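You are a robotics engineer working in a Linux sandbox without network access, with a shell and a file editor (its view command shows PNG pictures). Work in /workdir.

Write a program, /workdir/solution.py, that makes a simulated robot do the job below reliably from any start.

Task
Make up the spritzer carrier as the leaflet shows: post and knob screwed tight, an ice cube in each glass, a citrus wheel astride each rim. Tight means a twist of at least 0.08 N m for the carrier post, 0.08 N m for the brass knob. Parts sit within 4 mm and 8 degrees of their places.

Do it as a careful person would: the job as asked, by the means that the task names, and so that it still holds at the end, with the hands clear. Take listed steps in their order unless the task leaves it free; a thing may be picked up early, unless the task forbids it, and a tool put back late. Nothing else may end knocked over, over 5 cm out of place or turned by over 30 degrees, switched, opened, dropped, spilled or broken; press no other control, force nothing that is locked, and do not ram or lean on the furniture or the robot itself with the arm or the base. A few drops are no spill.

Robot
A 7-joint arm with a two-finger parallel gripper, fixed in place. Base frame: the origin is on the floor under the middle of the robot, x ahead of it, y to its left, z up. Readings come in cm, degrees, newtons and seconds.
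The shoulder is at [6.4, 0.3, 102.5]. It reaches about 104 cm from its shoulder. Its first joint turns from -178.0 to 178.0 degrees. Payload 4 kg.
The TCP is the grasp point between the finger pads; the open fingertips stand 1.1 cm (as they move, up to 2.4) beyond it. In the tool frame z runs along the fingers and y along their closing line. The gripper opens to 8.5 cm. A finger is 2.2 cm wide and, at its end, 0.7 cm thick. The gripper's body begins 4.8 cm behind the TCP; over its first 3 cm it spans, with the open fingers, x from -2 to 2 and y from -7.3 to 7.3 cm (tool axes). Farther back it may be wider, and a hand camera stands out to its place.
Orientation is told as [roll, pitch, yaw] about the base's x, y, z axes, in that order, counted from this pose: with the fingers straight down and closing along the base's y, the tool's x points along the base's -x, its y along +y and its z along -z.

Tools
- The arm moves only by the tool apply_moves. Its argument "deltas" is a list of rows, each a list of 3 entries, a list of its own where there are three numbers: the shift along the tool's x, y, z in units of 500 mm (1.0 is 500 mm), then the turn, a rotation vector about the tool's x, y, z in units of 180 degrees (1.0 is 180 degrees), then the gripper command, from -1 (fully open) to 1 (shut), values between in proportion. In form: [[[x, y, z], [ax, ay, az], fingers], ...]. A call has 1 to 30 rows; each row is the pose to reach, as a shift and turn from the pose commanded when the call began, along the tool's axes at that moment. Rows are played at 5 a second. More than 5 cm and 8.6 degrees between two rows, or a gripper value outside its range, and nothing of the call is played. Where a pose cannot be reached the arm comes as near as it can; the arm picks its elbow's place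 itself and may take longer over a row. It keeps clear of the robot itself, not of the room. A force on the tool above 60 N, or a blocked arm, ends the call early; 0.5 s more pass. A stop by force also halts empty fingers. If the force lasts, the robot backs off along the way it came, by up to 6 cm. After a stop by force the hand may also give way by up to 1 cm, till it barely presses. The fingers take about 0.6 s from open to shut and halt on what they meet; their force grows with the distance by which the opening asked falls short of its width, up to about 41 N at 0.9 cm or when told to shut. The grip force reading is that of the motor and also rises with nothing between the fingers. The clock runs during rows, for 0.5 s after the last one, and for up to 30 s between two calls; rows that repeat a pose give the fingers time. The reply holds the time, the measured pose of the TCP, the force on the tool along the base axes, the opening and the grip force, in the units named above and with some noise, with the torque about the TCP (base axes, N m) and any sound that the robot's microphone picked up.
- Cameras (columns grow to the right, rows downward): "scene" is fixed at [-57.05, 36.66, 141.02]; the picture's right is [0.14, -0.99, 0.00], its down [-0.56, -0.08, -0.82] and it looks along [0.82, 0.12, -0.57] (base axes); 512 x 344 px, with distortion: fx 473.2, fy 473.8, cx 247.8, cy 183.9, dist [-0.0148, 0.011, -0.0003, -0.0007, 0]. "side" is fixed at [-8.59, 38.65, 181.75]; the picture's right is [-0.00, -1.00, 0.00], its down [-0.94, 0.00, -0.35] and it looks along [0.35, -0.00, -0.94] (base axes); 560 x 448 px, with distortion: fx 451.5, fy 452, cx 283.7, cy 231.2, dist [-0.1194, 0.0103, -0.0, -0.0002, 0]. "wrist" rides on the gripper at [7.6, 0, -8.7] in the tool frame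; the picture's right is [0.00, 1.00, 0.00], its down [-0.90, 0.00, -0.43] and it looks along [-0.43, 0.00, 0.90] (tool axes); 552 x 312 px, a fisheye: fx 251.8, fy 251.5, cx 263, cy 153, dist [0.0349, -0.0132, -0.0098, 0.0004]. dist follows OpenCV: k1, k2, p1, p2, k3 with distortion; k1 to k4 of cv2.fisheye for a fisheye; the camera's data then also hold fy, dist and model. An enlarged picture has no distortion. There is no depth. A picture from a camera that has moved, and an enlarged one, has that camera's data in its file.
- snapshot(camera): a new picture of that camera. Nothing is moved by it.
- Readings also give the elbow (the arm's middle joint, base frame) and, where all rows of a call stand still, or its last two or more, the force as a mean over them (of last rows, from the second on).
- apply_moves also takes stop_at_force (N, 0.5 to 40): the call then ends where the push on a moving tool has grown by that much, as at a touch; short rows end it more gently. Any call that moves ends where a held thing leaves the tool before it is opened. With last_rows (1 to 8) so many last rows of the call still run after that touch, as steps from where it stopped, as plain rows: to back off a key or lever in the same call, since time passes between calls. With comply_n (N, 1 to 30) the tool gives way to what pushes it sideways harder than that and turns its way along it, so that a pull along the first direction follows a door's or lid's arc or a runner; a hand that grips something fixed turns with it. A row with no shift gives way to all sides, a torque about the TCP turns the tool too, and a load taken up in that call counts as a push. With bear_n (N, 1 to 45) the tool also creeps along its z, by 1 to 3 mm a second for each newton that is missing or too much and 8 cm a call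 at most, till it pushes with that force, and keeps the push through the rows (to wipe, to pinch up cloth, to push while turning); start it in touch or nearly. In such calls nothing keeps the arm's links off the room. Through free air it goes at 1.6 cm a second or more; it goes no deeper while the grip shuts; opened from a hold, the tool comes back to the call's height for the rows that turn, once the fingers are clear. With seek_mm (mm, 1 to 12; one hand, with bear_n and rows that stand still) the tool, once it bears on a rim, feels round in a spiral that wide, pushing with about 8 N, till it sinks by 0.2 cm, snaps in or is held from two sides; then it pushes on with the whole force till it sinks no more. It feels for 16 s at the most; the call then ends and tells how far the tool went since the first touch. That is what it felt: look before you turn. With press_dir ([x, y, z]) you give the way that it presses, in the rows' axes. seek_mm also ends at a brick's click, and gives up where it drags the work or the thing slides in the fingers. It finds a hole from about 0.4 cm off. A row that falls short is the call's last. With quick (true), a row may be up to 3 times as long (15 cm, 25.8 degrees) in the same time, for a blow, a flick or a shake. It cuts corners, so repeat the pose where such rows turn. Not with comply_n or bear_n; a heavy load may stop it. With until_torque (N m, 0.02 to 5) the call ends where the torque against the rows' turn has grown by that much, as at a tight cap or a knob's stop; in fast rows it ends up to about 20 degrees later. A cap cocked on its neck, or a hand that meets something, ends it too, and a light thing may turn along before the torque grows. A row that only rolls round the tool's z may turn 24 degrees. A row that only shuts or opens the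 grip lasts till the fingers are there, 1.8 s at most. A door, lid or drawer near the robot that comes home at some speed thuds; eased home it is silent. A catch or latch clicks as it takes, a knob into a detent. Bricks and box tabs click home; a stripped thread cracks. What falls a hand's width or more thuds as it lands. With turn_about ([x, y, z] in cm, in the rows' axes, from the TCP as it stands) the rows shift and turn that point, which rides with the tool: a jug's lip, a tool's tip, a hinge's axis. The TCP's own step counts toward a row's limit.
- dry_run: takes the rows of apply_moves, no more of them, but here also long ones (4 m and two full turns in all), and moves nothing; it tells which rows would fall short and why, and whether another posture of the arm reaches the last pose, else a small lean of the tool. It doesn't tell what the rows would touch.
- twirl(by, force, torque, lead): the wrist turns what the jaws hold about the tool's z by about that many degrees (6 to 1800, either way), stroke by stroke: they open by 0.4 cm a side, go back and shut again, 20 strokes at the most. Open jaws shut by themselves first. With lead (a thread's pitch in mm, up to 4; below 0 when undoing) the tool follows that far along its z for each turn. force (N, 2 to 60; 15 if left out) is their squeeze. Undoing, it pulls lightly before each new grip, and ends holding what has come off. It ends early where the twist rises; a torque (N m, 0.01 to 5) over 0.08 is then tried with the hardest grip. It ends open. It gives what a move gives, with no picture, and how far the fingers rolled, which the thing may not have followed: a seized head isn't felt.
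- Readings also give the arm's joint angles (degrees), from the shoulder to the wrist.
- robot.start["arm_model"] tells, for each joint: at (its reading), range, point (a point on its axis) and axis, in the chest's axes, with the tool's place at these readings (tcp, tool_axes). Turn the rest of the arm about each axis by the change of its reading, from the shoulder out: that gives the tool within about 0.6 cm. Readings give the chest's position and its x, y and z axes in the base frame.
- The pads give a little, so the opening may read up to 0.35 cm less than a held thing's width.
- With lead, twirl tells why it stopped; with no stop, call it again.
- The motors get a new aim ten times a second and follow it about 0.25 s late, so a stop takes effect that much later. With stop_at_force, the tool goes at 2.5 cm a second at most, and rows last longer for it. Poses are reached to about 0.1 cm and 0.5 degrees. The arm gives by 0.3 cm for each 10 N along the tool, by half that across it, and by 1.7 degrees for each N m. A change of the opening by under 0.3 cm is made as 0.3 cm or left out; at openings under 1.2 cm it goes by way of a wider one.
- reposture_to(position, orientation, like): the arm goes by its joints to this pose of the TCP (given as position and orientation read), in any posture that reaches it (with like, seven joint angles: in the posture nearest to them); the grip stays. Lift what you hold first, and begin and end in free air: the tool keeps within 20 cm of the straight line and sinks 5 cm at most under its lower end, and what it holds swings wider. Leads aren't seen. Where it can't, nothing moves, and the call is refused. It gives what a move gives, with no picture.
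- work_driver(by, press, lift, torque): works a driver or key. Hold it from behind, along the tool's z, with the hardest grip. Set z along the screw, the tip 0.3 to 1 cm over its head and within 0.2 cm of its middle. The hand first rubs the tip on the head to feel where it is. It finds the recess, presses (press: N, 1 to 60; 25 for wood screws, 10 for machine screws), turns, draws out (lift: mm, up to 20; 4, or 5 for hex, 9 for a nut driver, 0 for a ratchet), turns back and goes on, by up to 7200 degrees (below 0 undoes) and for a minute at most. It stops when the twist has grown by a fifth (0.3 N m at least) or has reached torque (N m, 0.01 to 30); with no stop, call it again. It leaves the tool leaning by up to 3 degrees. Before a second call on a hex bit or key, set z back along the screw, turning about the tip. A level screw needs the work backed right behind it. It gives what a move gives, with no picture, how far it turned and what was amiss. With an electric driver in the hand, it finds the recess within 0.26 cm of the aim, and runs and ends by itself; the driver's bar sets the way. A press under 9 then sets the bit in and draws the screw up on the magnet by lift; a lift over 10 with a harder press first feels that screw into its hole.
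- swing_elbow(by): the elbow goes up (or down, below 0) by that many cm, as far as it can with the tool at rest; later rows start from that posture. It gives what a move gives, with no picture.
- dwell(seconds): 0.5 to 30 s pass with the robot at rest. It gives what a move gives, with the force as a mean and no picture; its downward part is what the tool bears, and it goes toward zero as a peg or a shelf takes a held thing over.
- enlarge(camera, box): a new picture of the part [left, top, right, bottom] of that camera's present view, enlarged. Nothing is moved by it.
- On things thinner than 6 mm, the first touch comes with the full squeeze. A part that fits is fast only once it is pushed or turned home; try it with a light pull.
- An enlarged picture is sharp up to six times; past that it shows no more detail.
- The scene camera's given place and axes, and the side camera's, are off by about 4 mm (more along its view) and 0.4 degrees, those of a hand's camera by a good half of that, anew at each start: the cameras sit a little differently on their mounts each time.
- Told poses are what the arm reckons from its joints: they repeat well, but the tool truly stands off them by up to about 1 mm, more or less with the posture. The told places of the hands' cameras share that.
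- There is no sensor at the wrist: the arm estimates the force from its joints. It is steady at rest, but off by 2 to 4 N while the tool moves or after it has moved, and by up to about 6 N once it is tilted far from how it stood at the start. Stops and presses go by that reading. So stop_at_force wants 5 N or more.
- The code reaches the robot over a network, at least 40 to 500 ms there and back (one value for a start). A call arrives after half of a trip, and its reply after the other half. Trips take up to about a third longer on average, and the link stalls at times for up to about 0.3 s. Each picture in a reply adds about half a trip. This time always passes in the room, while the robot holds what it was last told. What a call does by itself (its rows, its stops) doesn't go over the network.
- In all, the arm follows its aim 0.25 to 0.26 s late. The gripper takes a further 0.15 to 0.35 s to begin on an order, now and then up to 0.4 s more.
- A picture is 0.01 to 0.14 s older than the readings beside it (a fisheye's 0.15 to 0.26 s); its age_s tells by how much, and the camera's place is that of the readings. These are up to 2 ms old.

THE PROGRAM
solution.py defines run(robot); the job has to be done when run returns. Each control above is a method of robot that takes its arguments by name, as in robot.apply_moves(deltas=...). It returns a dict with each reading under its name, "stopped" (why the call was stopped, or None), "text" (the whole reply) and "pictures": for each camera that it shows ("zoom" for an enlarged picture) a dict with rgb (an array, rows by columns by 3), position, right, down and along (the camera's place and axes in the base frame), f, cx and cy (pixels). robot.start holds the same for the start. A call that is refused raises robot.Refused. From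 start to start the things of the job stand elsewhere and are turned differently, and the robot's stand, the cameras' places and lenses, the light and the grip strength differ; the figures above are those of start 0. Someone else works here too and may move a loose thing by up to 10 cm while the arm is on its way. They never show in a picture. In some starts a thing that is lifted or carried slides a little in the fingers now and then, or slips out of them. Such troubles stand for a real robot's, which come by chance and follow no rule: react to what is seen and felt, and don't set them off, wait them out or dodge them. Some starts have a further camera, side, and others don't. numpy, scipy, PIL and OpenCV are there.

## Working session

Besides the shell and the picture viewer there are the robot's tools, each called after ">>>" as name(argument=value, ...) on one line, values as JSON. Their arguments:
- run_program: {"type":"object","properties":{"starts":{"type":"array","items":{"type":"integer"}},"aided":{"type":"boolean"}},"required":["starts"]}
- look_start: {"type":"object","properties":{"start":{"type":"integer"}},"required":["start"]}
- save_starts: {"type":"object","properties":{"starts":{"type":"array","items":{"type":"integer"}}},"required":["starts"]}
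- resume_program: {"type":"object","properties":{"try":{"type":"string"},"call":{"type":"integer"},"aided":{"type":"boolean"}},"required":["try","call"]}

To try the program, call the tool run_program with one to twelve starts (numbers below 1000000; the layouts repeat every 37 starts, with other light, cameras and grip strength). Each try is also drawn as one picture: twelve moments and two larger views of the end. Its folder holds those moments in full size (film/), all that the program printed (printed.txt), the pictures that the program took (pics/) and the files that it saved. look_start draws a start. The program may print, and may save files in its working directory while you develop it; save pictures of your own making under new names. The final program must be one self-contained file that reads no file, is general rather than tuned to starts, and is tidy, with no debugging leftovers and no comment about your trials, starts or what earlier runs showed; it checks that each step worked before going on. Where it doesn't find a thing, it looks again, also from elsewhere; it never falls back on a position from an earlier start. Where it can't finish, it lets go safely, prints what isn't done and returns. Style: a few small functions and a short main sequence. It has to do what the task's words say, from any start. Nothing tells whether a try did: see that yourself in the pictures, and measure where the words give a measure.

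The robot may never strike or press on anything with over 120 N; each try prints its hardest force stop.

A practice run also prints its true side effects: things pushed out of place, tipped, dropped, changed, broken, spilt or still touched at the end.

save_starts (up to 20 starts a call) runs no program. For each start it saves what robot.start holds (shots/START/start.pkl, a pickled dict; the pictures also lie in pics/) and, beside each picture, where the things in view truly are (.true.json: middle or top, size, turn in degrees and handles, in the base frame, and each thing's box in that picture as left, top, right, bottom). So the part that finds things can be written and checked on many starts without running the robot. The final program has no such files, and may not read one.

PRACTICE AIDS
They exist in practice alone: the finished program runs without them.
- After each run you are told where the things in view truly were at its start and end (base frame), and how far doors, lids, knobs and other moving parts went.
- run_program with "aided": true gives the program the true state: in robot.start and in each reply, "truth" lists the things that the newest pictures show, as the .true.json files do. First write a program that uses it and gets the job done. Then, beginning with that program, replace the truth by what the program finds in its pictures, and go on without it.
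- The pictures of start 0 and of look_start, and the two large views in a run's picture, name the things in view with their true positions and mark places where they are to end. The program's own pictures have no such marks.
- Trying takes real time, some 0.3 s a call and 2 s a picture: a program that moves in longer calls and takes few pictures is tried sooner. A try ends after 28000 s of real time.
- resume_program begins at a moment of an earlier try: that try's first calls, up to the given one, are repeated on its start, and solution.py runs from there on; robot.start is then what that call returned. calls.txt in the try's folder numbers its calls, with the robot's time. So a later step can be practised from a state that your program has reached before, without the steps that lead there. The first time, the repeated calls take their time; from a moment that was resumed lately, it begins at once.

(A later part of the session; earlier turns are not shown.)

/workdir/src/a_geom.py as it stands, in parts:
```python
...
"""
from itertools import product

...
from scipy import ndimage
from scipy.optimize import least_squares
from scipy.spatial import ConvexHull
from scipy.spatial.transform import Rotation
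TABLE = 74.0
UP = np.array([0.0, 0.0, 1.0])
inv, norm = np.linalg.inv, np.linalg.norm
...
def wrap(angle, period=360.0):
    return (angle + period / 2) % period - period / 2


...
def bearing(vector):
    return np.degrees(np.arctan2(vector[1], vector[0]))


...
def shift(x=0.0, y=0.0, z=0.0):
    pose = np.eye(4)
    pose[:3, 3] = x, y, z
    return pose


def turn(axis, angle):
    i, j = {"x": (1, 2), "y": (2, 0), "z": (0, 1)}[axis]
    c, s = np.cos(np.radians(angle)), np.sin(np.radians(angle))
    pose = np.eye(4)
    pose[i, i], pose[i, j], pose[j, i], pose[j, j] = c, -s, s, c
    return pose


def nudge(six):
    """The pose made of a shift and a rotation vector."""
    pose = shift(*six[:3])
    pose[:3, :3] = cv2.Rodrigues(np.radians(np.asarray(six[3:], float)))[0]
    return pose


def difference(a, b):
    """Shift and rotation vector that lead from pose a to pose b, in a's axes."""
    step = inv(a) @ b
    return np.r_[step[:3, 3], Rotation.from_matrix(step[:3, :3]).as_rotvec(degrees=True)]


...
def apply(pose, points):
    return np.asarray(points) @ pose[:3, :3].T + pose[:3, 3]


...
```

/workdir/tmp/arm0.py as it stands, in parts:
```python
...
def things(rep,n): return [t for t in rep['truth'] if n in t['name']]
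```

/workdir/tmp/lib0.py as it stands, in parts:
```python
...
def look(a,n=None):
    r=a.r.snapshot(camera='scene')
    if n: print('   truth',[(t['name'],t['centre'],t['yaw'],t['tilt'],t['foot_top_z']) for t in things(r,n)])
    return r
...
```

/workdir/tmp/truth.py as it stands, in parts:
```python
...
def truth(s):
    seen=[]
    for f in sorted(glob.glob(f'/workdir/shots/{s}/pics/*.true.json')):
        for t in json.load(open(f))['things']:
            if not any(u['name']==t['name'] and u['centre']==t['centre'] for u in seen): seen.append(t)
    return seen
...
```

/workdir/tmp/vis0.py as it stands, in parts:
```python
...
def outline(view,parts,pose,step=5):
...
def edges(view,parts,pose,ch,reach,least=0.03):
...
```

View /workdir/tmp/a.png

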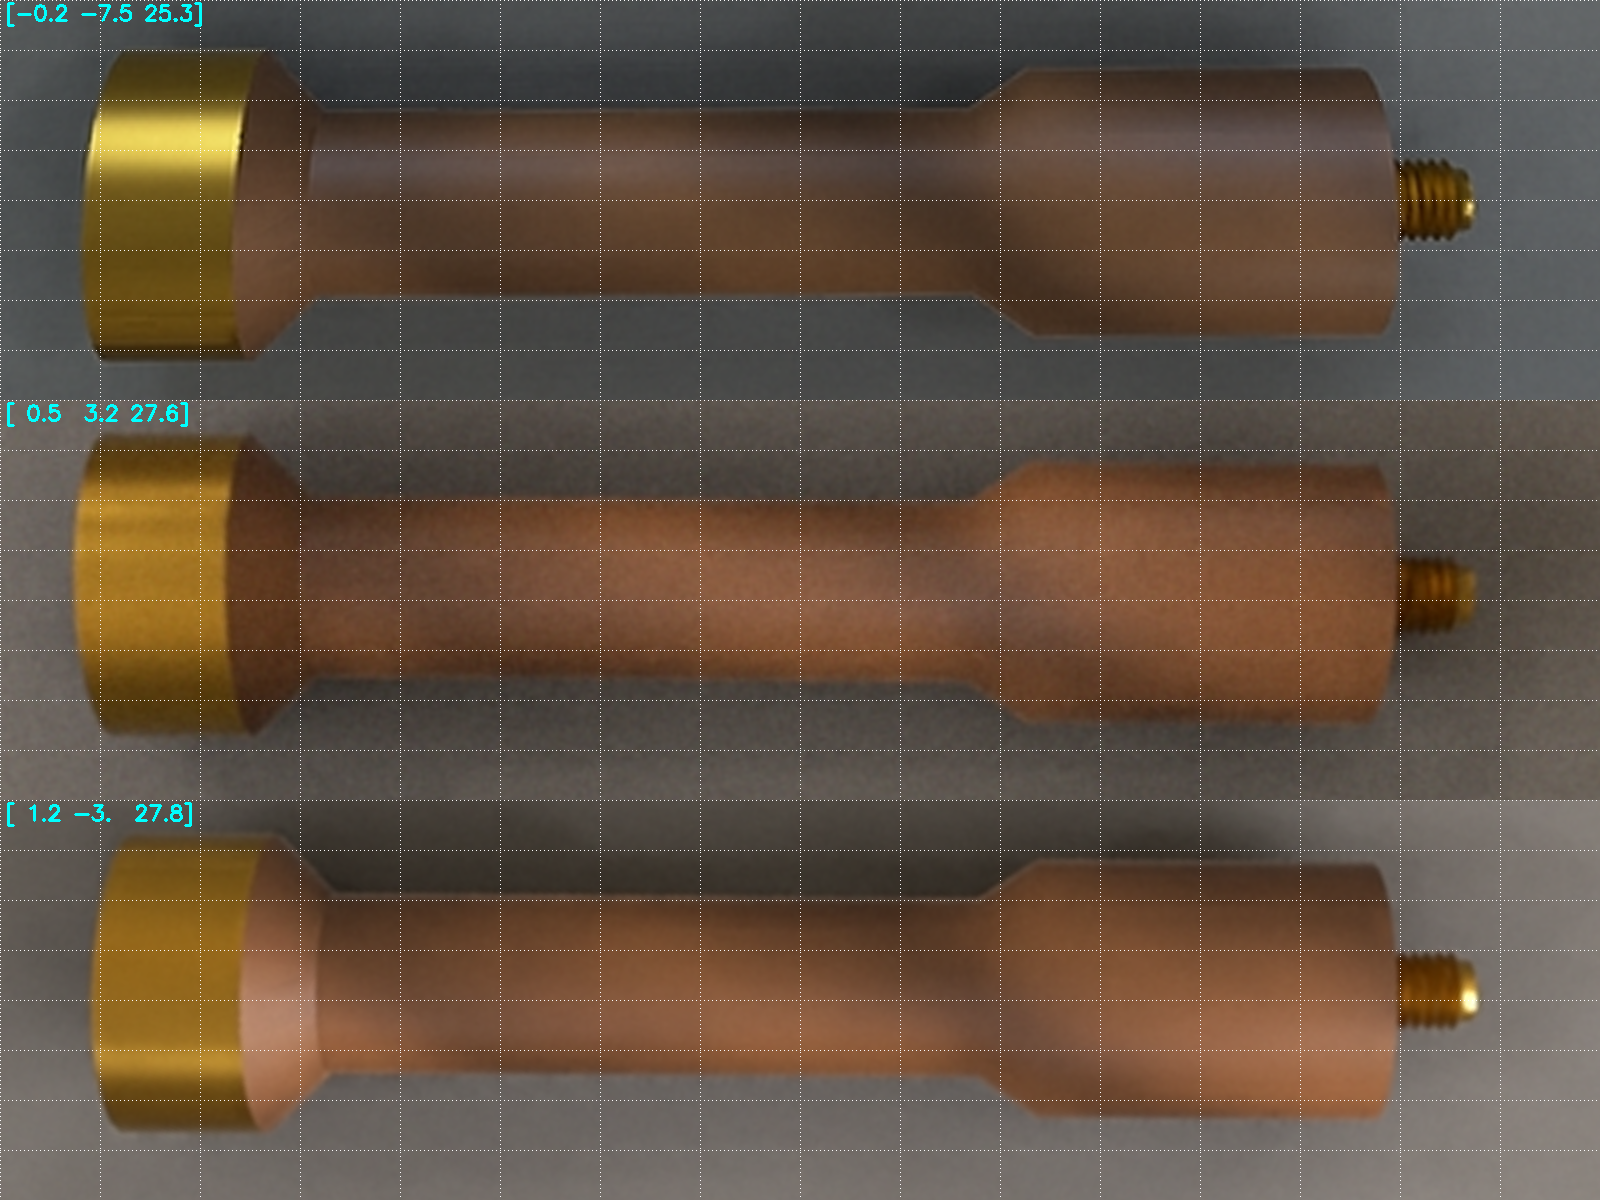

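View /workdir/tmp/b.png

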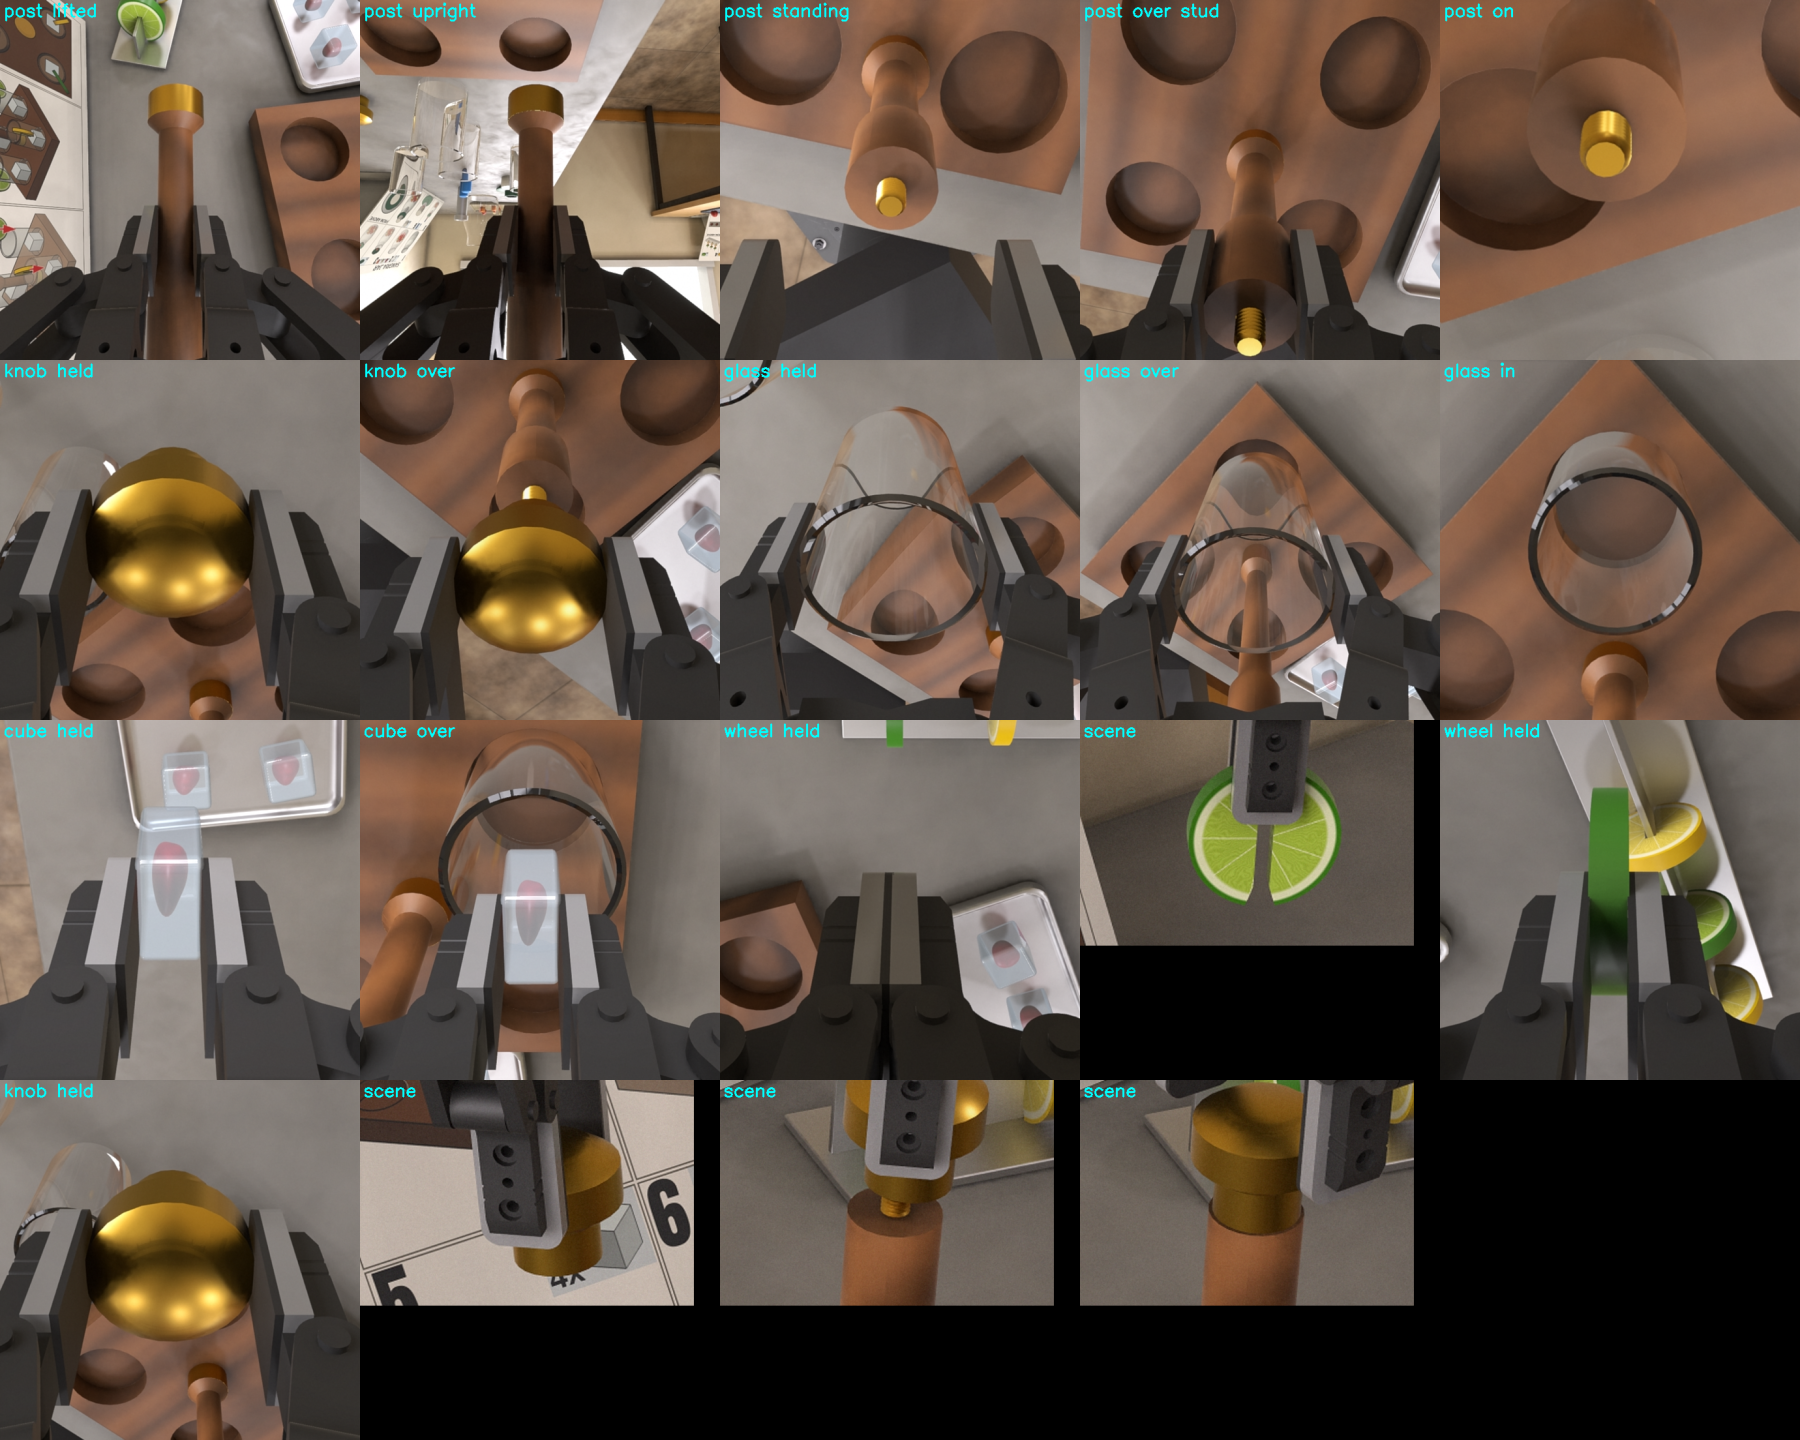

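```bash
cd /workdir; cat > src/b_shapes.py <<'E'


# ---------------------------------------------------------------- shapes
# A shape is a list of convex parts, each given by its corner points. A thing's own frame
# has its origin in the middle of its foot (a wheel's in its hub) and z pointing to its top.

def box(xs, ys, zs):
    return np.array(list(product(xs, ys, zs)), float)


def rings(*profile, at=(0.0, 0.0), n=40):
    """Points on circles, given as (radius, height), round an upright axis."""
    a = np.linspace(0, 2 * np.pi, n, endpoint=False)
    return np.vstack([np.c_[at[0] + r * np.cos(a), at[1] + r * np.sin(a), np.full(n, z)] for r, z in profile])


def rounded_cube(half, radius):
    ball = np.array([p for p in product((-1, 0, 1), repeat=3) if any(p)], float)
    ball *= radius / norm(ball, axis=1)[:, None]
    inner = (radius - half, half - radius)
    corners = (box(inner, inner, inner)[:, None] + ball).reshape(-1, 3)
    return corners[ConvexHull(corners).vertices] + half * UP


DECK, POCKET_FLOOR, CARRIER_STUD = 2.8, 1.2, 1.2
POST_HEIGHT, POST_STUD = 12.5, 1.0
GLASS_HEIGHT, GLASS_FLOOR, RIM_RADIUS = 8.5, 0.9, 2.78
POCKETS = 5.39 * np.array([(1, 1), (-1, 1), (-1, -1), (1, -1)])

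SHAPES = {
    "carrier": [box((-9.8, 9.8), (-9.8, 9.8), (0, DECK))],
    "post": [rings((1.5, 0), (1.5, 1.5), (0.9, 2.1)), rings((0.9, 2.1), (0.9, 8.6)),
             rings((0.9, 8.6), (1.3, 9.2), (1.3, POST_HEIGHT)),
             rings((0.38, POST_HEIGHT), (0.38, POST_HEIGHT + POST_STUD))],
    "knob": [rings((1.9, 1.5), (1.9, 2.7), (1.3, 3.05), (0.3, 3.3)), rings((1.2, 0), (1.2, 1.5))],
    "glass": [rings((2.9, 0), (2.9, GLASS_HEIGHT))],
    "cube": [rounded_cube(1.4, 0.25)],
    "wheel": [apply(turn("x", 90), rings((2.4, -0.4), (2.4, 0.4)))],
    "leaflet": [np.vstack([box((-21, 21), (0,), (0,)), box((-21, 21), (9.65,), (26.5,))])],
}


def finger_tip(gap):
    """How far the finger tips stand beyond the tool point at this opening."""
    return np.sqrt(32.5 - (gap / 2 - 0.6) ** 2) - 3.28


def finger_shape(gap):
    y, z = gap / 2, finger_tip(gap)
    one = [box((-1.1, 1.1), (y, y + 0.7), (z - 3.8, z)),
           box((-0.8, 0.8), (y + 0.7, y + 1.3), (z - 3.8, z - 0.7)),
           np.vstack([box((-1.4, 1.4), (y, y + 3.1), (z - 4.3,)), box((-1.4, 1.4), (y, y + 1.4), (z - 3.6,)),
                      box((-2, 2), (1.0, 6.9), (-7.3,))])]
    return one + [part * [1, -1, 1] for part in one] + [box((-2, 2), (-3.5, 3.5), (-8.3, -4.8))]
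E
cat > src/c_vision.py <<'E'


# ---------------------------------------------------------------- vision
# A thing is known by outlines: parts whose picture stands out in a colour channel by some contrast.

Outline = namedtuple("Outline", "parts channel contrast")
Look = namedtuple("Look", "outlines rest height blur yaws")
LOOKS = {
    "carrier": Look([Outline(SHAPES["carrier"], "warm", 0.5),
                     Outline([rings((2.98, DECK), at=at) for at in POCKETS], "dark", 0.25)],
                    np.eye(4), DECK, 1.5, range(0, 90, 6)),
    "post": Look([Outline(SHAPES["post"][:3], "warm", 0.5), Outline([rings((1.5, 0), (1.5, 1.5))], "yellow", 0.7)],
                 shift(-6.75, 0, 1.5) @ turn("y", 91), 1.5, 0.8, range(0, 360, 8)),
    "knob": Look([Outline(SHAPES["knob"], "yellow", 0.9)], np.eye(4), 2.2, 0.8, [0]),
    "glass": Look([Outline([rings((2.9, GLASS_HEIGHT))], "dark", 0.3),
                   Outline([rings((2.66, GLASS_HEIGHT))], "light", 0.3)], np.eye(4), GLASS_HEIGHT, 0.35, [0]),
    "cube": Look([Outline(SHAPES["cube"], "cool", 0.1), Outline([rings((0.8, 1.4))], "berry", 0.15)],
                 shift(z=0.5), 1.9, 0.7, range(0, 90, 15)),
    "wheel": Look([Outline(SHAPES["wheel"], "yellow", 0.8)], shift(z=2.9), 3.6, 0.8, range(0, 180, 15)),
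    "leaflet": Look([Outline(SHAPES["leaflet"], "light", 0.4)], np.eye(4), 0.0, 1.5, range(0, 360, 4)),
}


def colour_cast(pictures):
    """The camera's tint, as log ratios of red to green and green to blue, taken from the grey table."""
    logs = np.log(np.concatenate([p["rgb"][:2 * len(p["rgb"]) // 3].reshape(-1, 3) for p in pictures]) + 4.0)
    return np.median(logs[:, :2] - logs[:, 1:], axis=0)


class View:
    """An enlarged picture from the hand's camera. The mount corrects the camera's told place."""

    def __init__(self, picture, cast, mount, screens):
        self.told, self.mount = np.eye(4), mount
        self.told[:3] = np.c_[picture["right"], picture["down"], picture["along"], picture["position"]]
        self.f, self.centre = picture["f"], np.array([picture["cx"], picture["cy"]])
        logs = np.log(cv2.GaussianBlur(picture["rgb"].astype(np.float32), (0, 0), 0.8) + 4)
        red, yellow = logs[..., 0] - logs[..., 1] - float(cast[0]), logs[..., 1] - logs[..., 2] - float(cast[1])
        light = logs.mean(axis=2)
        self.channels = {"light": light, "dark": -light, "red": red, "yellow": np.clip(yellow, 0, 1),
                         "warm": np.clip(red + np.minimum(yellow, 0.4), -0.1, 0.7),
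                         "cool": np.clip(-yellow - np.minimum(red, 0), -0.1, 0.25),
                         "berry": np.clip(red - yellow, -0.05, 0.3)}
        self.clear = np.pad(np.ones(np.array(light.shape) - 2, np.float32), 1)
        for part in screens:
            corners = np.clip(self.project(part), -5e3, 5e3).astype(np.int32)
            cv2.fillConvexPoly(self.clear, cv2.convexHull(corners), 0)
        self.clear = cv2.erode(self.clear, np.ones((11, 11)))

    def project(self, points):
        seen = apply(inv(self.told @ self.mount), points)
        return self.centre + self.f * seen[..., :2] / np.maximum(seen[..., 2:], 0.5)

    def read(self, channel, pixels):
        image = self.clear if channel == "clear" else self.channels[channel]
        return cv2.remap(image, pixels.astype(np.float32), None, cv2.INTER_LINEAR, borderMode=cv2.BORDER_REPLICATE)

    def silhouette(self, parts, pose):
        """Points of the parts that make their visible outline, and its outward normals in the picture."""
        hulls = []
        for part in parts:
            pixels = self.project(apply(pose, part)).astype(np.float32)
            order = cv2.convexHull(pixels, returnPoints=False).ravel()
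            hulls.append((part[order], pixels[order]))
        points, normals = [], []
        for own, (corners, pixels) in enumerate(hulls):
            sides = np.roll(pixels, -1, axis=0) - pixels
            lengths = norm(sides, axis=1) + 1e-6
            marks = np.r_[0, np.cumsum(lengths)]
            along = np.linspace(0, marks[-1], int(np.clip(marks[-1] / 5, 8, 120)), endpoint=False)
            i = np.searchsorted(marks, along, side="right") - 1
            share = ((along - marks[i]) / lengths[i])[:, None]
            point = corners[i] * (1 - share) + np.roll(corners, -1, axis=0)[i] * share
            pixel = self.project(apply(pose, point))
            keep = self.read("clear", pixel[None])[0] > 0.5
            for other, (_, hull) in enumerate(hulls):
                if other != own:
                    keep &= [cv2.pointPolygonTest(hull, tuple(p), True) < -1.5 for p in pixel]
            points.append(point[keep])
            normals.append((sides[i, ::-1] * [1, -1] / lengths[i, None])[keep])
        return np.vstack(points), np.vstack(normals)

    def trace(self, outline, pose, reach):
        """The picture's edges within reach of an outline, or None where too little of it is in view."""
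        points, normals = self.silhouette(outline.parts, pose)
        if len(points) < 6:
            return None
        scale = self.f / max(apply(inv(self.told) @ pose, points)[:, 2].mean(), 1.0)
        width = int(np.clip(reach * scale, 2, 80))
        offsets = np.arange(-width - 3, width + 3.1, 0.5)
        pixels = self.project(apply(pose, points))
        across = pixels[:, None] + offsets[:, None] * normals[:, None]
        profile = sum(self.read(outline.channel, across + k * (normals[:, ::-1] * [1, -1])[:, None])
                      for k in (-1.5, 0, 1.5)) / 3
        slope = -8 * ndimage.gaussian_filter1d(profile, 2.0, axis=1, order=1)[:, 5:-5] / outline.contrast
        best = 1 + (slope * (1 - 0.3 * (offsets[5:-5] / width) ** 2))[:, 1:-1].argmax(axis=1)
        before, peak, after = (slope[np.arange(len(best)), best + k] for k in (-1, 0, 1))
        place = offsets[5 + best] + np.clip(0.25 * (before - after) / np.minimum(before - 2 * peak + after, -1e-6), -0.5, 0.5)
        is_edge = (peak > 0.25) & (peak >= before) & (peak >= after)
        return Trace(self, points, normals, pixels + place[:, None] * normals, is_edge, scale)


class Trace(namedtuple("Trace", "view points normals pixels is_edge scale")):
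    def misses(self, pose):
        """How far the outline at this pose lies from the edges, in units of what they can tell."""
        apart = ((self.view.project(apply(pose, self.points)) - self.pixels) * self.normals).sum(axis=1)
        return np.where(self.is_edge, apart / (0.7 + 0.03 * self.scale), 100.0)


def settle(misses, start, spread, slack):
    """Robust least squares; spread tells how far each unknown is expected to stray from zero."""
    x, stiffness = start.copy(), 1 / np.maximum(spread, 1e-6) ** 2
    for _ in range(4):
        r = misses(x)
        slopes = np.stack([(misses(x + 1e-3 * e) - r) / 1e-3 if s else 0 * r
                           for e, s in zip(np.eye(len(x)), spread)], axis=1)
        weights = 0.2 / (1 + (r / slack) ** 2) ** 2
        x -= np.linalg.solve(slopes.T * weights @ slopes + np.diag(stiffness), slopes.T @ (weights * r) + stiffness * x)
    return x


def fit(outlines, views, pose, spread, reach, pivot=None):
    """Move the pose about the pivot till the outlines lie on the pictures' edges. Twelve spreads instead
    of six fit the camera's mount too. Returns the pose and the share of the outline that met an edge."""
    pivot = pose if pivot is None else pivot
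    spread, mount = np.array(spread, float), views[0].mount

    def placed(x):
        if len(x) > 6:
            for view in views:
                view.mount = mount @ nudge(x[6:])
        return pivot @ nudge(x[:6]) @ inv(pivot) @ pose

    def misses(x):
        where = placed(x)
        return np.concatenate([trace.misses(where) for trace in traces])

    x = np.zeros(len(spread))
    for stride in np.geomspace(reach, 0.12, 4):
        traces = [t for view in views for o in outlines if (t := view.trace(o, placed(x), stride))]
        if not traces:
            return pose, 0.0
        x = settle(misses, x, spread, 1 + 10 * stride)
    hits = abs(misses(x)) < 2
    return placed(x), hits.sum() / (len(hits) + 5)


def seen_from_above(views, channel, grid):
    """The views' mean picture on a level grid of points, and where any of them shows it."""
    total, count = 0.0, 0.0
    for view in views:
        pixels = view.project(grid)
        clear = view.read("clear", pixels)
        total, count = total + clear * view.read(channel, pixels), count + clear
    seen = count > 0.5
    nearest = ndimage.distance_transform_edt(~seen, return_distances=False, return_indices=True)
    return (total / np.maximum(count, 0.5))[tuple(nearest)], seen


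def stencil(outline, pose, blur, step):
    """A filter that gives 1 where the outline's plan stands out by its contrast."""
    plans = [apply(pose, part)[:, :2] / step for part in outline.parts]
    half = int(max(abs(plan).max() for plan in plans) + 3 * blur / step)
    image = np.zeros((2 * half + 1, 2 * half + 1), np.float32)
    for plan in plans:
        cv2.fillConvexPoly(image, cv2.convexHull(np.int32(16 * (plan + half))), 1, shift=4)
    edge = image - cv2.GaussianBlur(image, (0, 0), blur / step)
    return edge / (edge * image).sum() / outline.contrast


def level_grid(centre, radius, height, step):
    steps = np.arange(-radius, radius + step / 2, step)
    x, y = np.meshgrid(centre[0] + steps, centre[1] + steps)
    return np.dstack([x, y, np.full_like(x, height)])


def search(look, views, centre, radius, count):
    """Up to count fitted poses of a thing within a radius, as (pose, share of its outline seen), best first."""
    step = min(look.blur / 2, 0.5)
    size = max(norm(apply(look.rest, part)[:, :2], axis=1).max() for o in look.outlines for part in o.parts)
    grid = level_grid(centre, radius + size, TABLE + look.height, step)
    plans = [seen_from_above(views, outline.channel, grid) for outline in look.outlines]
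    scores = np.array([np.min([cv2.filter2D(plan, -1, stencil(o, turn("z", yaw) @ look.rest, look.blur, step))
                               for o, (plan, _) in zip(look.outlines, plans)], axis=0) for yaw in look.yaws])
    score = scores.max(axis=0) * plans[0][1] * (norm(grid[..., :2] - centre[:2], axis=2) <= radius)
    found = []
    while len(found) < count and score.max() > 0.15:
        cell = np.unravel_index(score.argmax(), score.shape)
        frame = shift(*grid[cell][:2], TABLE) @ turn("z", look.yaws[scores[:, cell[0], cell[1]].argmax()])
        spread = (1, 1, 0, 0, 0, 10 * (len(look.yaws) > 1))
        found.append(fit(look.outlines, views, frame @ look.rest, spread, look.blur, frame) + (score[cell],))
        score[norm(grid - grid[cell], axis=2) < max(2.5, size / 2)] = 0
    return sorted(found, key=lambda item: -item[1])
E
python3 - <<'E'
import re
p='/workdir/src/a_geom.py'; s=open(p).read()
s=s.replace("from itertools import product","from collections import namedtuple\nfrom itertools import product").replace("from scipy.optimize import least_squares\n","")
open(p,'w').write(s.rstrip('\n')+'\n')
E
cat > tmp/vt.py <<'E'
import pickle,time,sys
for f in ('a_geom','b_shapes','c_vision'): exec(compile(open(f'/workdir/src/{f}.py').read(),f,'exec'))
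np.set_printoptions(precision=2,suppress=True,linewidth=170)
sys.path.insert(0,'/workdir/tmp'); from truth import truth
def mk(p,cast,mount): return View(p,cast,mount,[apply(p['tool'],q) for q in finger_shape(p['gap'])])
def load(s):
    d=pickle.load(open(f'/workdir/runs/008_start{s}/data.pkl','rb')); cast=colour_cast(d['survey'])
    V=[mk(p,cast,np.eye(4)) for p in d['survey']]; C=[mk(p,cast,np.eye(4)) for p in d['calib']]
    t=time.time(); f=search(LOOKS['carrier'],V,np.array([35,45,0]),45,3); 
    pose,q=fit(LOOKS['carrier'].outlines,C+V[:1]+V[3:4],f[0][0],(1,1,0,0,0,5,.25,.25,.25,.25,.25,.25),0.8)
    print(s,'carrier',[(round(x[1],2),round(float(x[2]),2)) for x in f],pose[:3,3],round(bearing(pose[:,0]),1),round(q,2),'mount',difference(np.eye(4),C[0].mount),round(time.time()-t,1))
    for v in V: v.mount=C[0].mount
    return d,cast,C[0].mount,V
if __name__=='__main__':
  for s in (0,2,8,17):
    d,cast,mount,V=load(s); T=truth(s)
    for k,n in (('post',3),('knob',4),('glass',6),('cube',6),('wheel',7),('leaflet',3)):
        t=time.time(); f=search(LOOKS[k],V,np.array([35,45,0]),50,n); out=[]
        for p,q,sc in f:
            c=apply(p@inv(LOOKS[k].rest),[0,0,0]); ts=[x for x in T if k in x['name']]
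            e=min([norm(c[:2]-x['centre'][:2]) for x in ts],default=99)
            out.append('%.2f/%.2f:%s'%(q,sc,'%.2f'%e if e<2 else str(c[:2].round())+str(round(bearing((p@inv(LOOKS[k].rest))[:,0])))))
        print('  ',k,*out,'t%.1f'%(time.time()-t))
E
python3 tmp/vt.py
```

```text
0 carrier [(np.float64(0.5), 0.63), (np.float64(0.07), 0.23), (np.float64(0.05), 0.32)] [23.42 37.71 74.  ] 46.6 0.73 mount [ 0.25 -0.01  0.01 -0.39  0.04 -0.1 ] 0.8
   post 0.54/0.59:0.06 0.12/0.30:[62. 61.]-124 0.10/0.33:[60. 64.]-168 t0.8
   knob 0.41/0.62:0.07 0.18/0.35:[65. 65.]0 0.10/0.27:[39. 46.]0 0.03/0.27:[59. 23.]0 t0.1
   glass 0.14/0.21:[64. 69.]0 0.10/0.26:[61. 73.]0 0.10/0.32:[58. 78.]0 0.07/0.22:[49. 82.]0 0.07/0.22:[59. 71.]0 0.07/0.22:[46. 84.]0 t0.5
   cube 0.68/0.44:0.06 0.64/0.45:0.08 0.61/0.58:0.05 0.47/0.45:0.05 0.12/0.15:[59. 44.]60 0.09/0.17:[64. 54.]29 t0.3
   wheel 0.53/0.65:0.10 0.38/0.49:0.04 0.36/0.51:0.07 0.35/0.36:0.07 0.13/0.34:[56. 22.]18 0.11/0.34:[23. 64.]153 0.10/0.26:[41. 47.]30 t0.2
   leaflet 0.12/0.63:[59. 87.]-120 0.02/0.47:[23. 16.]-47 0.01/0.52:[23. 29.]137 t0.5
2 carrier [(np.float64(0.28), 0.62), (np.float64(0.1), 0.19), (np.float64(0.09), 0.19)] [42.77 36.3  74.  ] 47.5 0.79 mount [ 0.31 -0.17 -0.57 -0.15  0.26 -0.2 ] 0.6
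   post 0.50/0.58:0.10 0.15/0.35:[75. 56.]-136 0.13/0.28:[14. 57.]-7 t0.7
   knob 0.50/0.71:0.10 0.29/0.42:[78. 59.]0 0.07/0.25:[59. 21.]0 0.06/0.26:[16. 30.]0 t0.1
   glass 0.74/0.32:0.10 0.17/0.27:[74. 66.]0 0.14/0.26:[69. 69.]0 0.11/0.26:[72. 63.]0 0.10/0.27:[58. 79.]0 0.09/0.25:[71. 65.]0 t0.5
   cube 0.69/0.60:0.06 0.67/0.63:0.02 0.62/0.48:0.09 0.52/0.49:0.07 0.19/0.24:[-6. 23.]14 0.06/0.18:[69. 43.]43 t0.3
   wheel 0.53/0.51:0.10 0.35/0.36:0.08 0.33/0.50:0.12 0.32/0.52:0.10 0.18/0.28:1.89 0.07/0.31:[10. 57.]28 0.04/0.37:[16. 29.]166 t0.2
   leaflet 0.08/0.52:[66. 10.]151 0.07/0.57:[42. 26.]144 0.02/0.58:[-7. 71.]0 t0.4
8 carrier [(np.float64(0.61), 0.68), (np.float64(0.24), 0.23), (np.float64(0.18), 0.22)] [42.31 36.81 74.  ] 33.6 0.7 mount [-0.09  0.12 -0.15  0.05  0.19 -0.27] 0.5
   post 0.62/0.64:0.09 0.08/0.31:[28. 40.]-38 0.06/0.28:[43. 60.]8 t1.0
   knob 0.66/0.73:0.07 0.14/0.35:[74. 56.]0 0.13/0.25:[71. 13.]0 0.13/0.25:[25. 45.]0 t0.2
   glass 0.21/0.16:[61. 80.]0 0.16/0.20:[65. 44.]0 0.08/0.20:[72. 67.]0 0.06/0.15:[76. 62.]0 t0.4
   cube 0.45/0.73:0.14 0.43/0.73:0.03 0.42/0.73:0.22 0.41/0.68:0.09 0.13/0.19:[81. 47.]20 0.10/0.21:[-4. 25.]15 t0.3
   wheel 0.40/0.39:0.03 0.39/0.60:0.14 0.29/0.40:0.16 0.29/0.59:0.27 0.17/0.35:[23. 45.]147 0.08/0.31:[63. 21.]46 0.06/0.31:[69. 10.]46 t0.2
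   leaflet 0.10/0.56:[68. 59.]139 0.04/0.53:[-9. 22.]28 0.03/0.54:[-13.  35.]-180 t0.5
17 carrier [(np.float64(0.52), 0.69), (np.float64(0.17), 0.22), (np.float64(0.1), 0.28)] [30.94 46.68 74.  ] 50.7 0.67 mount [-0.34  0.15  0.2  -0.1   0.29  0.21] 0.6
   post 0.51/0.67:0.17 0.12/0.37:[30. 73.]88 0.09/0.28:[30. 63.]-88 t0.8
   knob 0.48/0.69:0.04 0.08/0.33:[63. 23.]0 0.04/0.30:[21. 79.]0 0.04/0.28:[59. 33.]0 t0.1
   glass 0.50/0.20:0.15 0.42/0.38:0.07 0.16/0.15:[60. 50.]0 0.08/0.16:[64. 73.]0 0.07/0.17:[67. 70.]0 0.01/0.17:[59.  2.]0 t0.5
   cube 0.47/0.58:0.04 0.47/0.57:0.10 0.41/0.61:0.05 0.36/0.67:0.09 0.13/0.32:[-6. 23.]15 0.03/0.20:[56. 87.]45 t0.3
   wheel 0.36/0.52:0.07 0.36/0.49:0.24 0.28/0.40:0.13 0.27/0.42:0.06 0.18/0.30:[20. 79.]89 0.16/0.35:[20. 77.]93 0.07/0.32:[31. 67.]106 t0.2
   leaflet 0.19/0.47:[74. 60.]45 0.13/0.44:[57. 58.]-43 0.07/0.47:[29. 37.]156 t0.5
```

```bash
cd /workdir; cat > tmp/t.py <<'E'
exec(open('tmp/vt.py').read().split("if __name__")[0])
ims=[]
for s in (0,8):
    d,cast,mount,V=load(s)
    for h in (8.5,0):
        g=level_grid([35,48],48,74+h,0.125)
        m,seen=seen_from_above(V,'light',g)
        ims.append(np.clip((m-3.3)*110,0,255).astype(np.uint8)[::-1])
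cv2.imwrite('tmp/a.png',np.vstack([np.hstack(ims[:2]),np.hstack(ims[2:])]))
E
python3 tmp/t.py
```

```text
0 carrier [(np.float64(0.5), 0.63), (np.float64(0.07), 0.23), (np.float64(0.05), 0.32)] [23.42 37.71 74.  ] 46.6 0.73 mount [ 0.25 -0.01  0.01 -0.39  0.04 -0.1 ] 0.6
8 carrier [(np.float64(0.61), 0.68), (np.float64(0.24), 0.23), (np.float64(0.18), 0.22)] [42.31 36.81 74.  ] 33.6 0.7 mount [-0.09  0.12 -0.15  0.05  0.19 -0.27] 0.7
```

View /workdir/tmp/a.png

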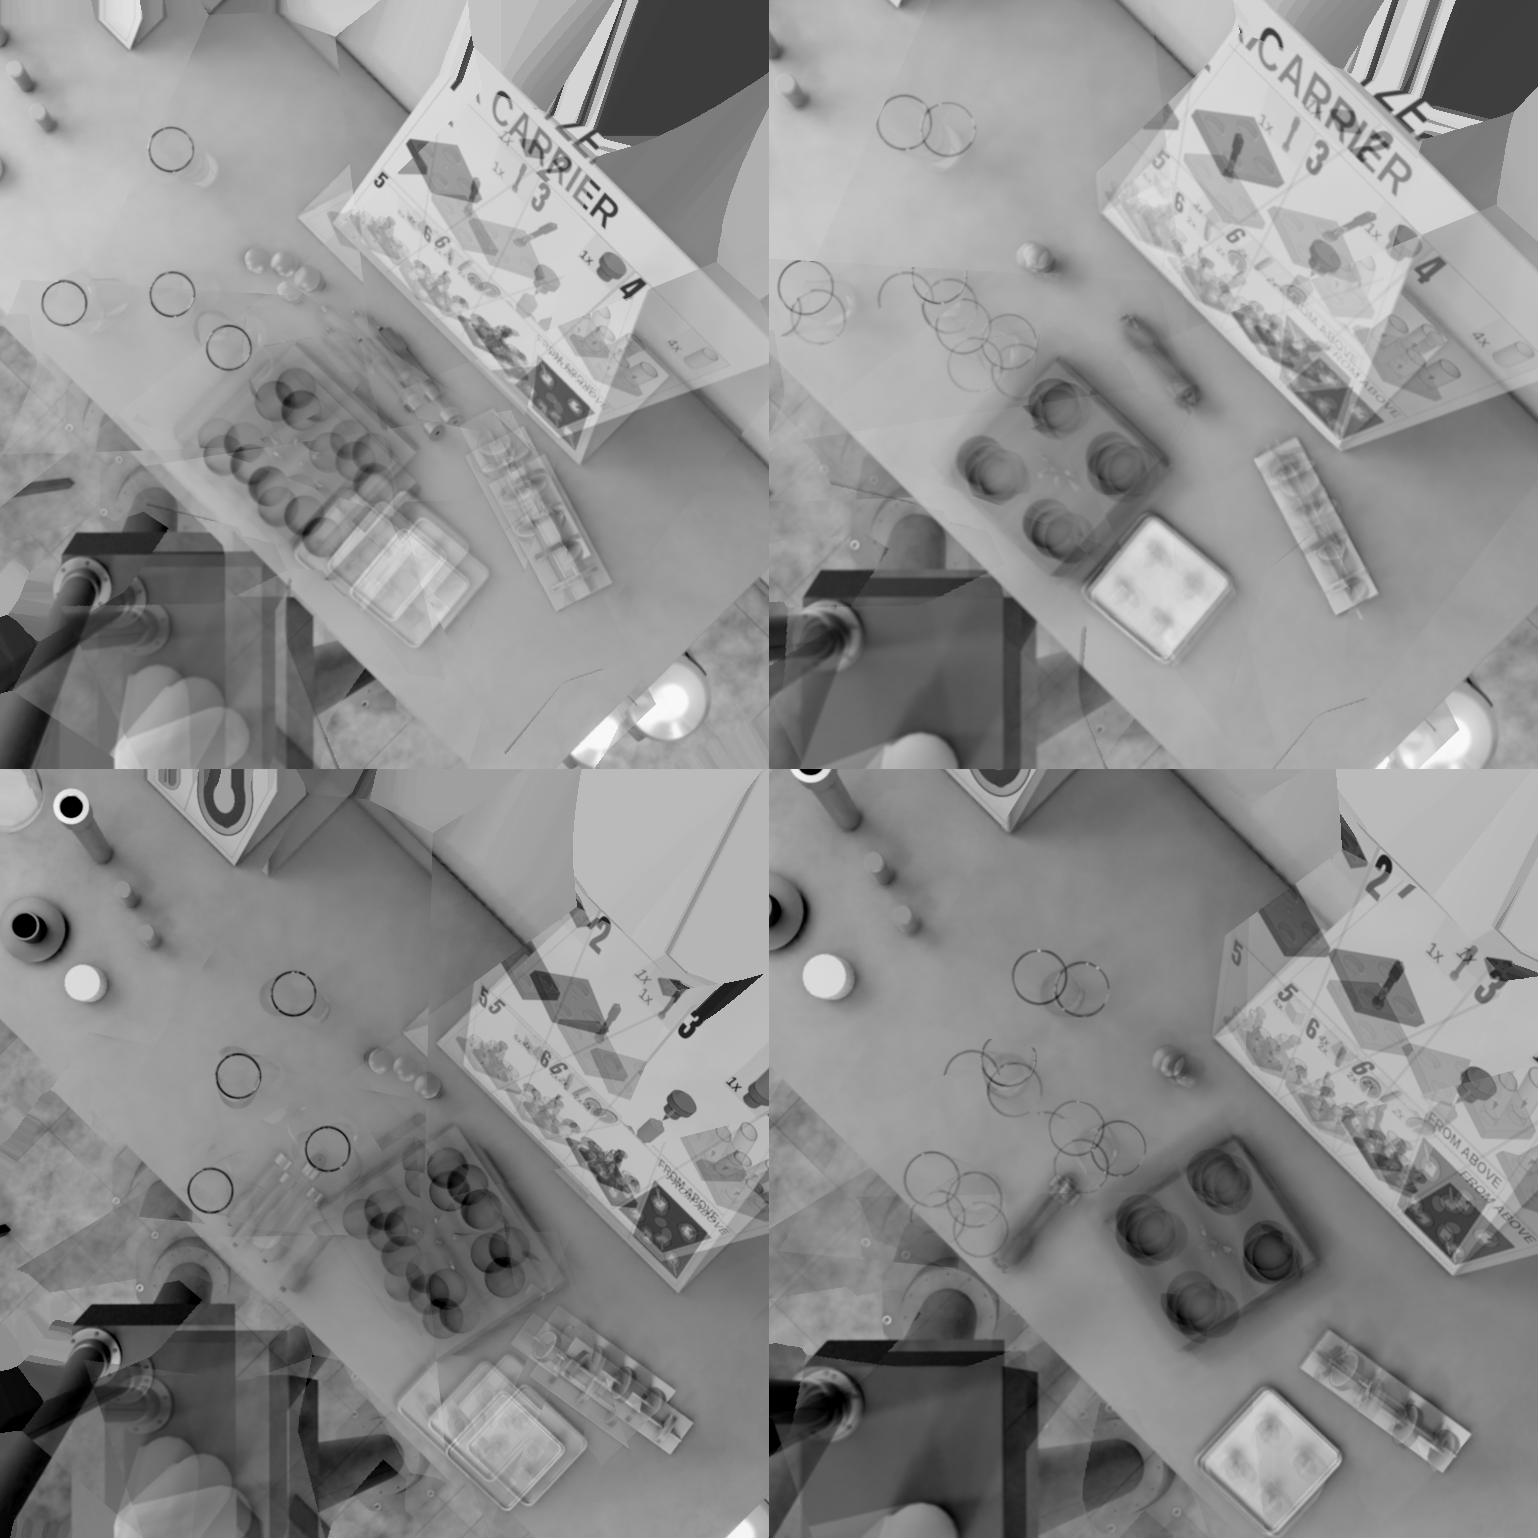

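```bash
cd /workdir; python3 - <<'E'
p='src/c_vision.py'; s=open(p).read()
old=s[s.index('def stencil('):s.index('def level_grid(')]
new='''def stencil(outline, pose, blur, step):
    """A filter that gives 1 where the outline's plan stands out by its contrast."""
    plans = [apply(pose, part)[:, :2] for part in outline.parts]
    grid = level_grid((0, 0), max(abs(plan).max() for plan in plans) + 3 * blur, 1.0, step)
    outside = np.min([(grid @ ConvexHull(plan).equations.T).max(axis=2) for plan in plans], axis=0)
    image = np.clip(0.5 - outside / step, 0, 1).astype(np.float32)
    edge = image - cv2.GaussianBlur(image, (0, 0), blur / step)
    return edge / (edge * image).sum() / outline.contrast


'''
s=s.replace(old,new).replace("steps = np.arange(-radius, radius + step / 2, step)","steps = step * np.arange(-int(radius / step), int(radius / step) + 1)")
open(p,'w').write(s)
E
cat >> tmp/vt.py <<'E'
def draw(p,v,outlines,pose,size=360):
    im=p['rgb'].copy()
    for o in outlines:
        t=v.trace(o,pose,0.12)
        if t is None: continue
        m=abs(t.misses(pose))<2
        for u,k in zip(v.project(apply(pose,t.points)),m): cv2.circle(im,tuple(np.int32(u*16)),24,(0,255,0) if k else (255,0,0),-1,cv2.LINE_AA,4)
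    return cv2.resize(np.pad(im,((0,552-im.shape[0]),(0,552-im.shape[1]),(0,0))),(size,size),interpolation=cv2.INTER_AREA)
def sheet(ims,n,f='/workdir/tmp/a.png'):
    while len(ims)%n: ims.append(ims[0]*0)
    cv2.imwrite(f,np.vstack([np.hstack(ims[i:i+n]) for i in range(0,len(ims),n)])[...,::-1])
E
cat > tmp/t.py <<'E'
__name__='x'; exec(open('tmp/vt.py').read())
ims=[]
for s in (0,2,8,17):
    d,cast,mount,V=load(s)
    f=search(LOOKS['glass'],V,np.array([35,45,0]),50,6); print('glass',[(p[:2,3].round(1).tolist(),round(float(q),2),round(float(sc),2)) for p,q,sc in f])
    for i,p in enumerate(d['close']):
        k={'lime':'wheel'}.get(p['name'],p['name']); v=mk(p,cast,mount)
        c=np.array(p['position'])+np.array(p['along'])*(76-p['position'][2])/p['along'][2]
        t=min(things(p,p['name']) if 0 else [t for t in p['truth'] if p['name'] in t['name']],key=lambda t:norm(v.project(np.array(t['centre']))-276))
        f=search(LOOKS[k],[v],np.array(t['centre']),2,1)
        if not f: print(k,'none'); continue
        pose,q,sc=f[0]; F=pose@inv(LOOKS[k].rest)
        print('  %s %s y%.1f q%.2f s%.2f'%(k,F[:2,3]-t['centre'][:2],wrap(bearing(F[:,0])-t['yaw'],90),q,sc),end='\n' if i%3==2 else '')
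        if s==8: ims.append(draw(p,v,LOOKS[k].outlines,pose))
sheet(ims,5)
E
python3 tmp/t.py
```

```text
0 carrier [(np.float64(0.54), 0.73), (np.float64(0.14), 0.4), (np.float64(0.07), 0.27)] [23.42 37.71 74.  ] 46.6 0.72 mount [ 0.25 -0.01  0.01 -0.39  0.04 -0.09] 0.6
glass [([-5.0, 58.1], 0.85, 0.86), ([8.4, 77.4], 0.8, 0.64), ([15.6, 52.6], 0.8, 0.78), ([8.5, 59.3], 0.78, 0.74), ([59.4, 76.1], 0.11, 0.33), ([59.2, 71.3], 0.07, 0.32)]
  post [-0.03 -0.06] y0.5 q0.43 s1.15  post [-0.02 -0.05] y0.6 q0.43 s1.13  post [ 0.06 -0.09] y0.5 q0.45 s1.01
  knob [ 0.03 -0.09] y-43.0 q0.66 s1.01  knob [ 0.01 -0.08] y-43.0 q0.77 s0.99  knob [ 0.14 -0.06] y-43.0 q0.77 s1.01
  glass [ 0.04 -0.1 ] y-9.0 q0.70 s1.13  glass [-0.   -0.12] y-9.0 q0.63 s1.29  glass [ 0.05 -0.1 ] y-9.0 q0.73 s0.96
  cube [-0.01 -0.05] y0.7 q0.78 s1.01  cube [-0.07 -0.08] y0.4 q0.79 s1.26  cube [ 0.   -0.05] y0.0 q0.71 s0.97
  wheel [-0.05 -0.01] y-0.1 q0.94 s1.17  wheel [-0.04  0.02] y-0.2 q0.93 s1.14  wheel [0.01 0.  ] y-0.2 q0.71 s0.69
2 carrier [(np.float64(0.3), 0.75), (np.float64(0.18), 0.23), (np.float64(0.05), 0.24)] [42.77 36.3  74.  ] 47.5 0.79 mount [ 0.31 -0.17 -0.57 -0.15  0.25 -0.2 ] 0.6
glass [([27.1, 60.2], 0.83, 0.66), ([18.3, 68.0], 0.81, 0.58), ([16.8, 45.8], 0.79, 0.72), ([11.9, 39.4], 0.73, 0.68), ([74.0, 65.8], 0.11, 0.4), ([67.2, 70.6], 0.11, 0.32)]
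  post [0.19 0.19] y-8.2 q0.45 s0.90  post [0.13 0.15] y-8.0 q0.48 s0.99  post [0.08 0.13] y-9.1 q0.44 s1.07
  knob [ 0.1  -0.01] y30.0 q0.74 s1.05  knob [ 0.15 -0.02] y30.0 q0.92 s1.08  knob [ 0.12 -0.02] y30.0 q0.62 s1.06
  glass [0.07 0.03] y42.0 q0.75 s0.82  glass [0.09 0.02] y42.0 q0.68 s1.13  glass [0.08 0.02] y42.0 q0.81 s1.36
  cube [ 0.02 -0.01] y-0.0 q0.80 s0.99  cube [ 0.02 -0.01] y-0.2 q0.79 s1.28  cube [0.05 0.  ] y-0.2 q0.74 s0.96
  wheel [ 0.02 -0.11] y0.4 q0.50 s0.98  wheel [ 0.   -0.09] y0.3 q0.56 s1.09  wheel [ 0.02 -0.11] y0.5 q0.62 s0.73
8 carrier [(np.float64(0.61), 0.77), (np.float64(0.22), 0.26), (np.float64(0.09), 0.28)] [42.31 36.81 74.  ] 33.6 0.7 mount [-0.09  0.12 -0.15  0.06  0.19 -0.27] 0.7
glass [([13.3, 43.3], 0.89, 0.91), ([16.8, 57.7], 0.8, 0.97), ([23.6, 68.0], 0.79, 0.77), ([27.9, 48.5], 0.78, 0.73), ([68.7, 68.2], 0.14, 0.23), ([72.2, 65.8], 0.1, 0.19)]
  post [ 0.03 -0.01] y0.2 q0.64 s1.10  post [ 0.1  -0.07] y0.2 q0.62 s1.07  post [0.07 0.03] y0.2 q0.64 s1.08
  knob [-0.02  0.02] y-7.0 q0.71 s1.07  knob [ 0.1  -0.05] y-7.0 q0.93 s1.08  knob [0.09 0.05] y-7.0 q0.63 s1.05
  glass [ 0.12 -0.01] y23.0 q0.75 s1.36  glass [0.08 0.04] y23.0 q0.70 s1.25  glass [0.04 0.01] y23.0 q0.82 s1.16
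  cube [-0.01 -0.02] y-0.1 q0.79 s1.18  cube [-0.06 -0.06] y-0.2 q0.81 s1.38  cube [ 0.03 -0.04] y-0.3 q0.71 s1.21
  wheel [-0.02 -0.02] y0.0 q0.60 s0.89  wheel [ 0.01 -0.  ] y-0.4 q0.56 s0.91  wheel [ 0.11 -0.06] y4.2 q0.34 s0.81
17 carrier [(np.float64(0.52), 0.8), (np.float64(0.21), 0.25), (np.float64(0.09), 0.32)] [30.94 46.68 74.  ] 50.7 0.67 mount [-0.34  0.15  0.2  -0.11  0.29  0.22] 0.6
glass [([16.4, 65.7], 0.79, 0.46), ([19.4, 57.6], 0.64, 0.6), ([-2.2, 60.6], 0.57, 0.54), ([7.3, 57.7], 0.53, 0.45), ([66.7, 69.8], 0.06, 0.19), ([64.2, 72.7], 0.02, 0.18)]
  post [-0.08 -0.04] y0.3 q0.54 s1.01  knob [-0.18 -0.14] y-7.0 q0.91 s0.98  glass [ 0.03 -0.1 ] y32.0 q0.80 s1.34
  glass [-0.1  -0.01] y32.0 q0.65 s1.15  glass [-0.07 -0.11] y32.0 q0.77 s1.12  cube [-0.24 -0.21] y-0.3 q0.77 s1.20
  cube [-0.15 -0.01] y0.1 q0.81 s1.39  cube [-0.04 -0.1 ] y-0.1 q0.70 s1.06  wheel [-0.05  0.03] y0.9 q0.77 s1.09
  wheel [0.   0.14] y0.5 q0.95 s1.00  wheel [-0.15  0.02] y0.6 q0.69 s0.75
```

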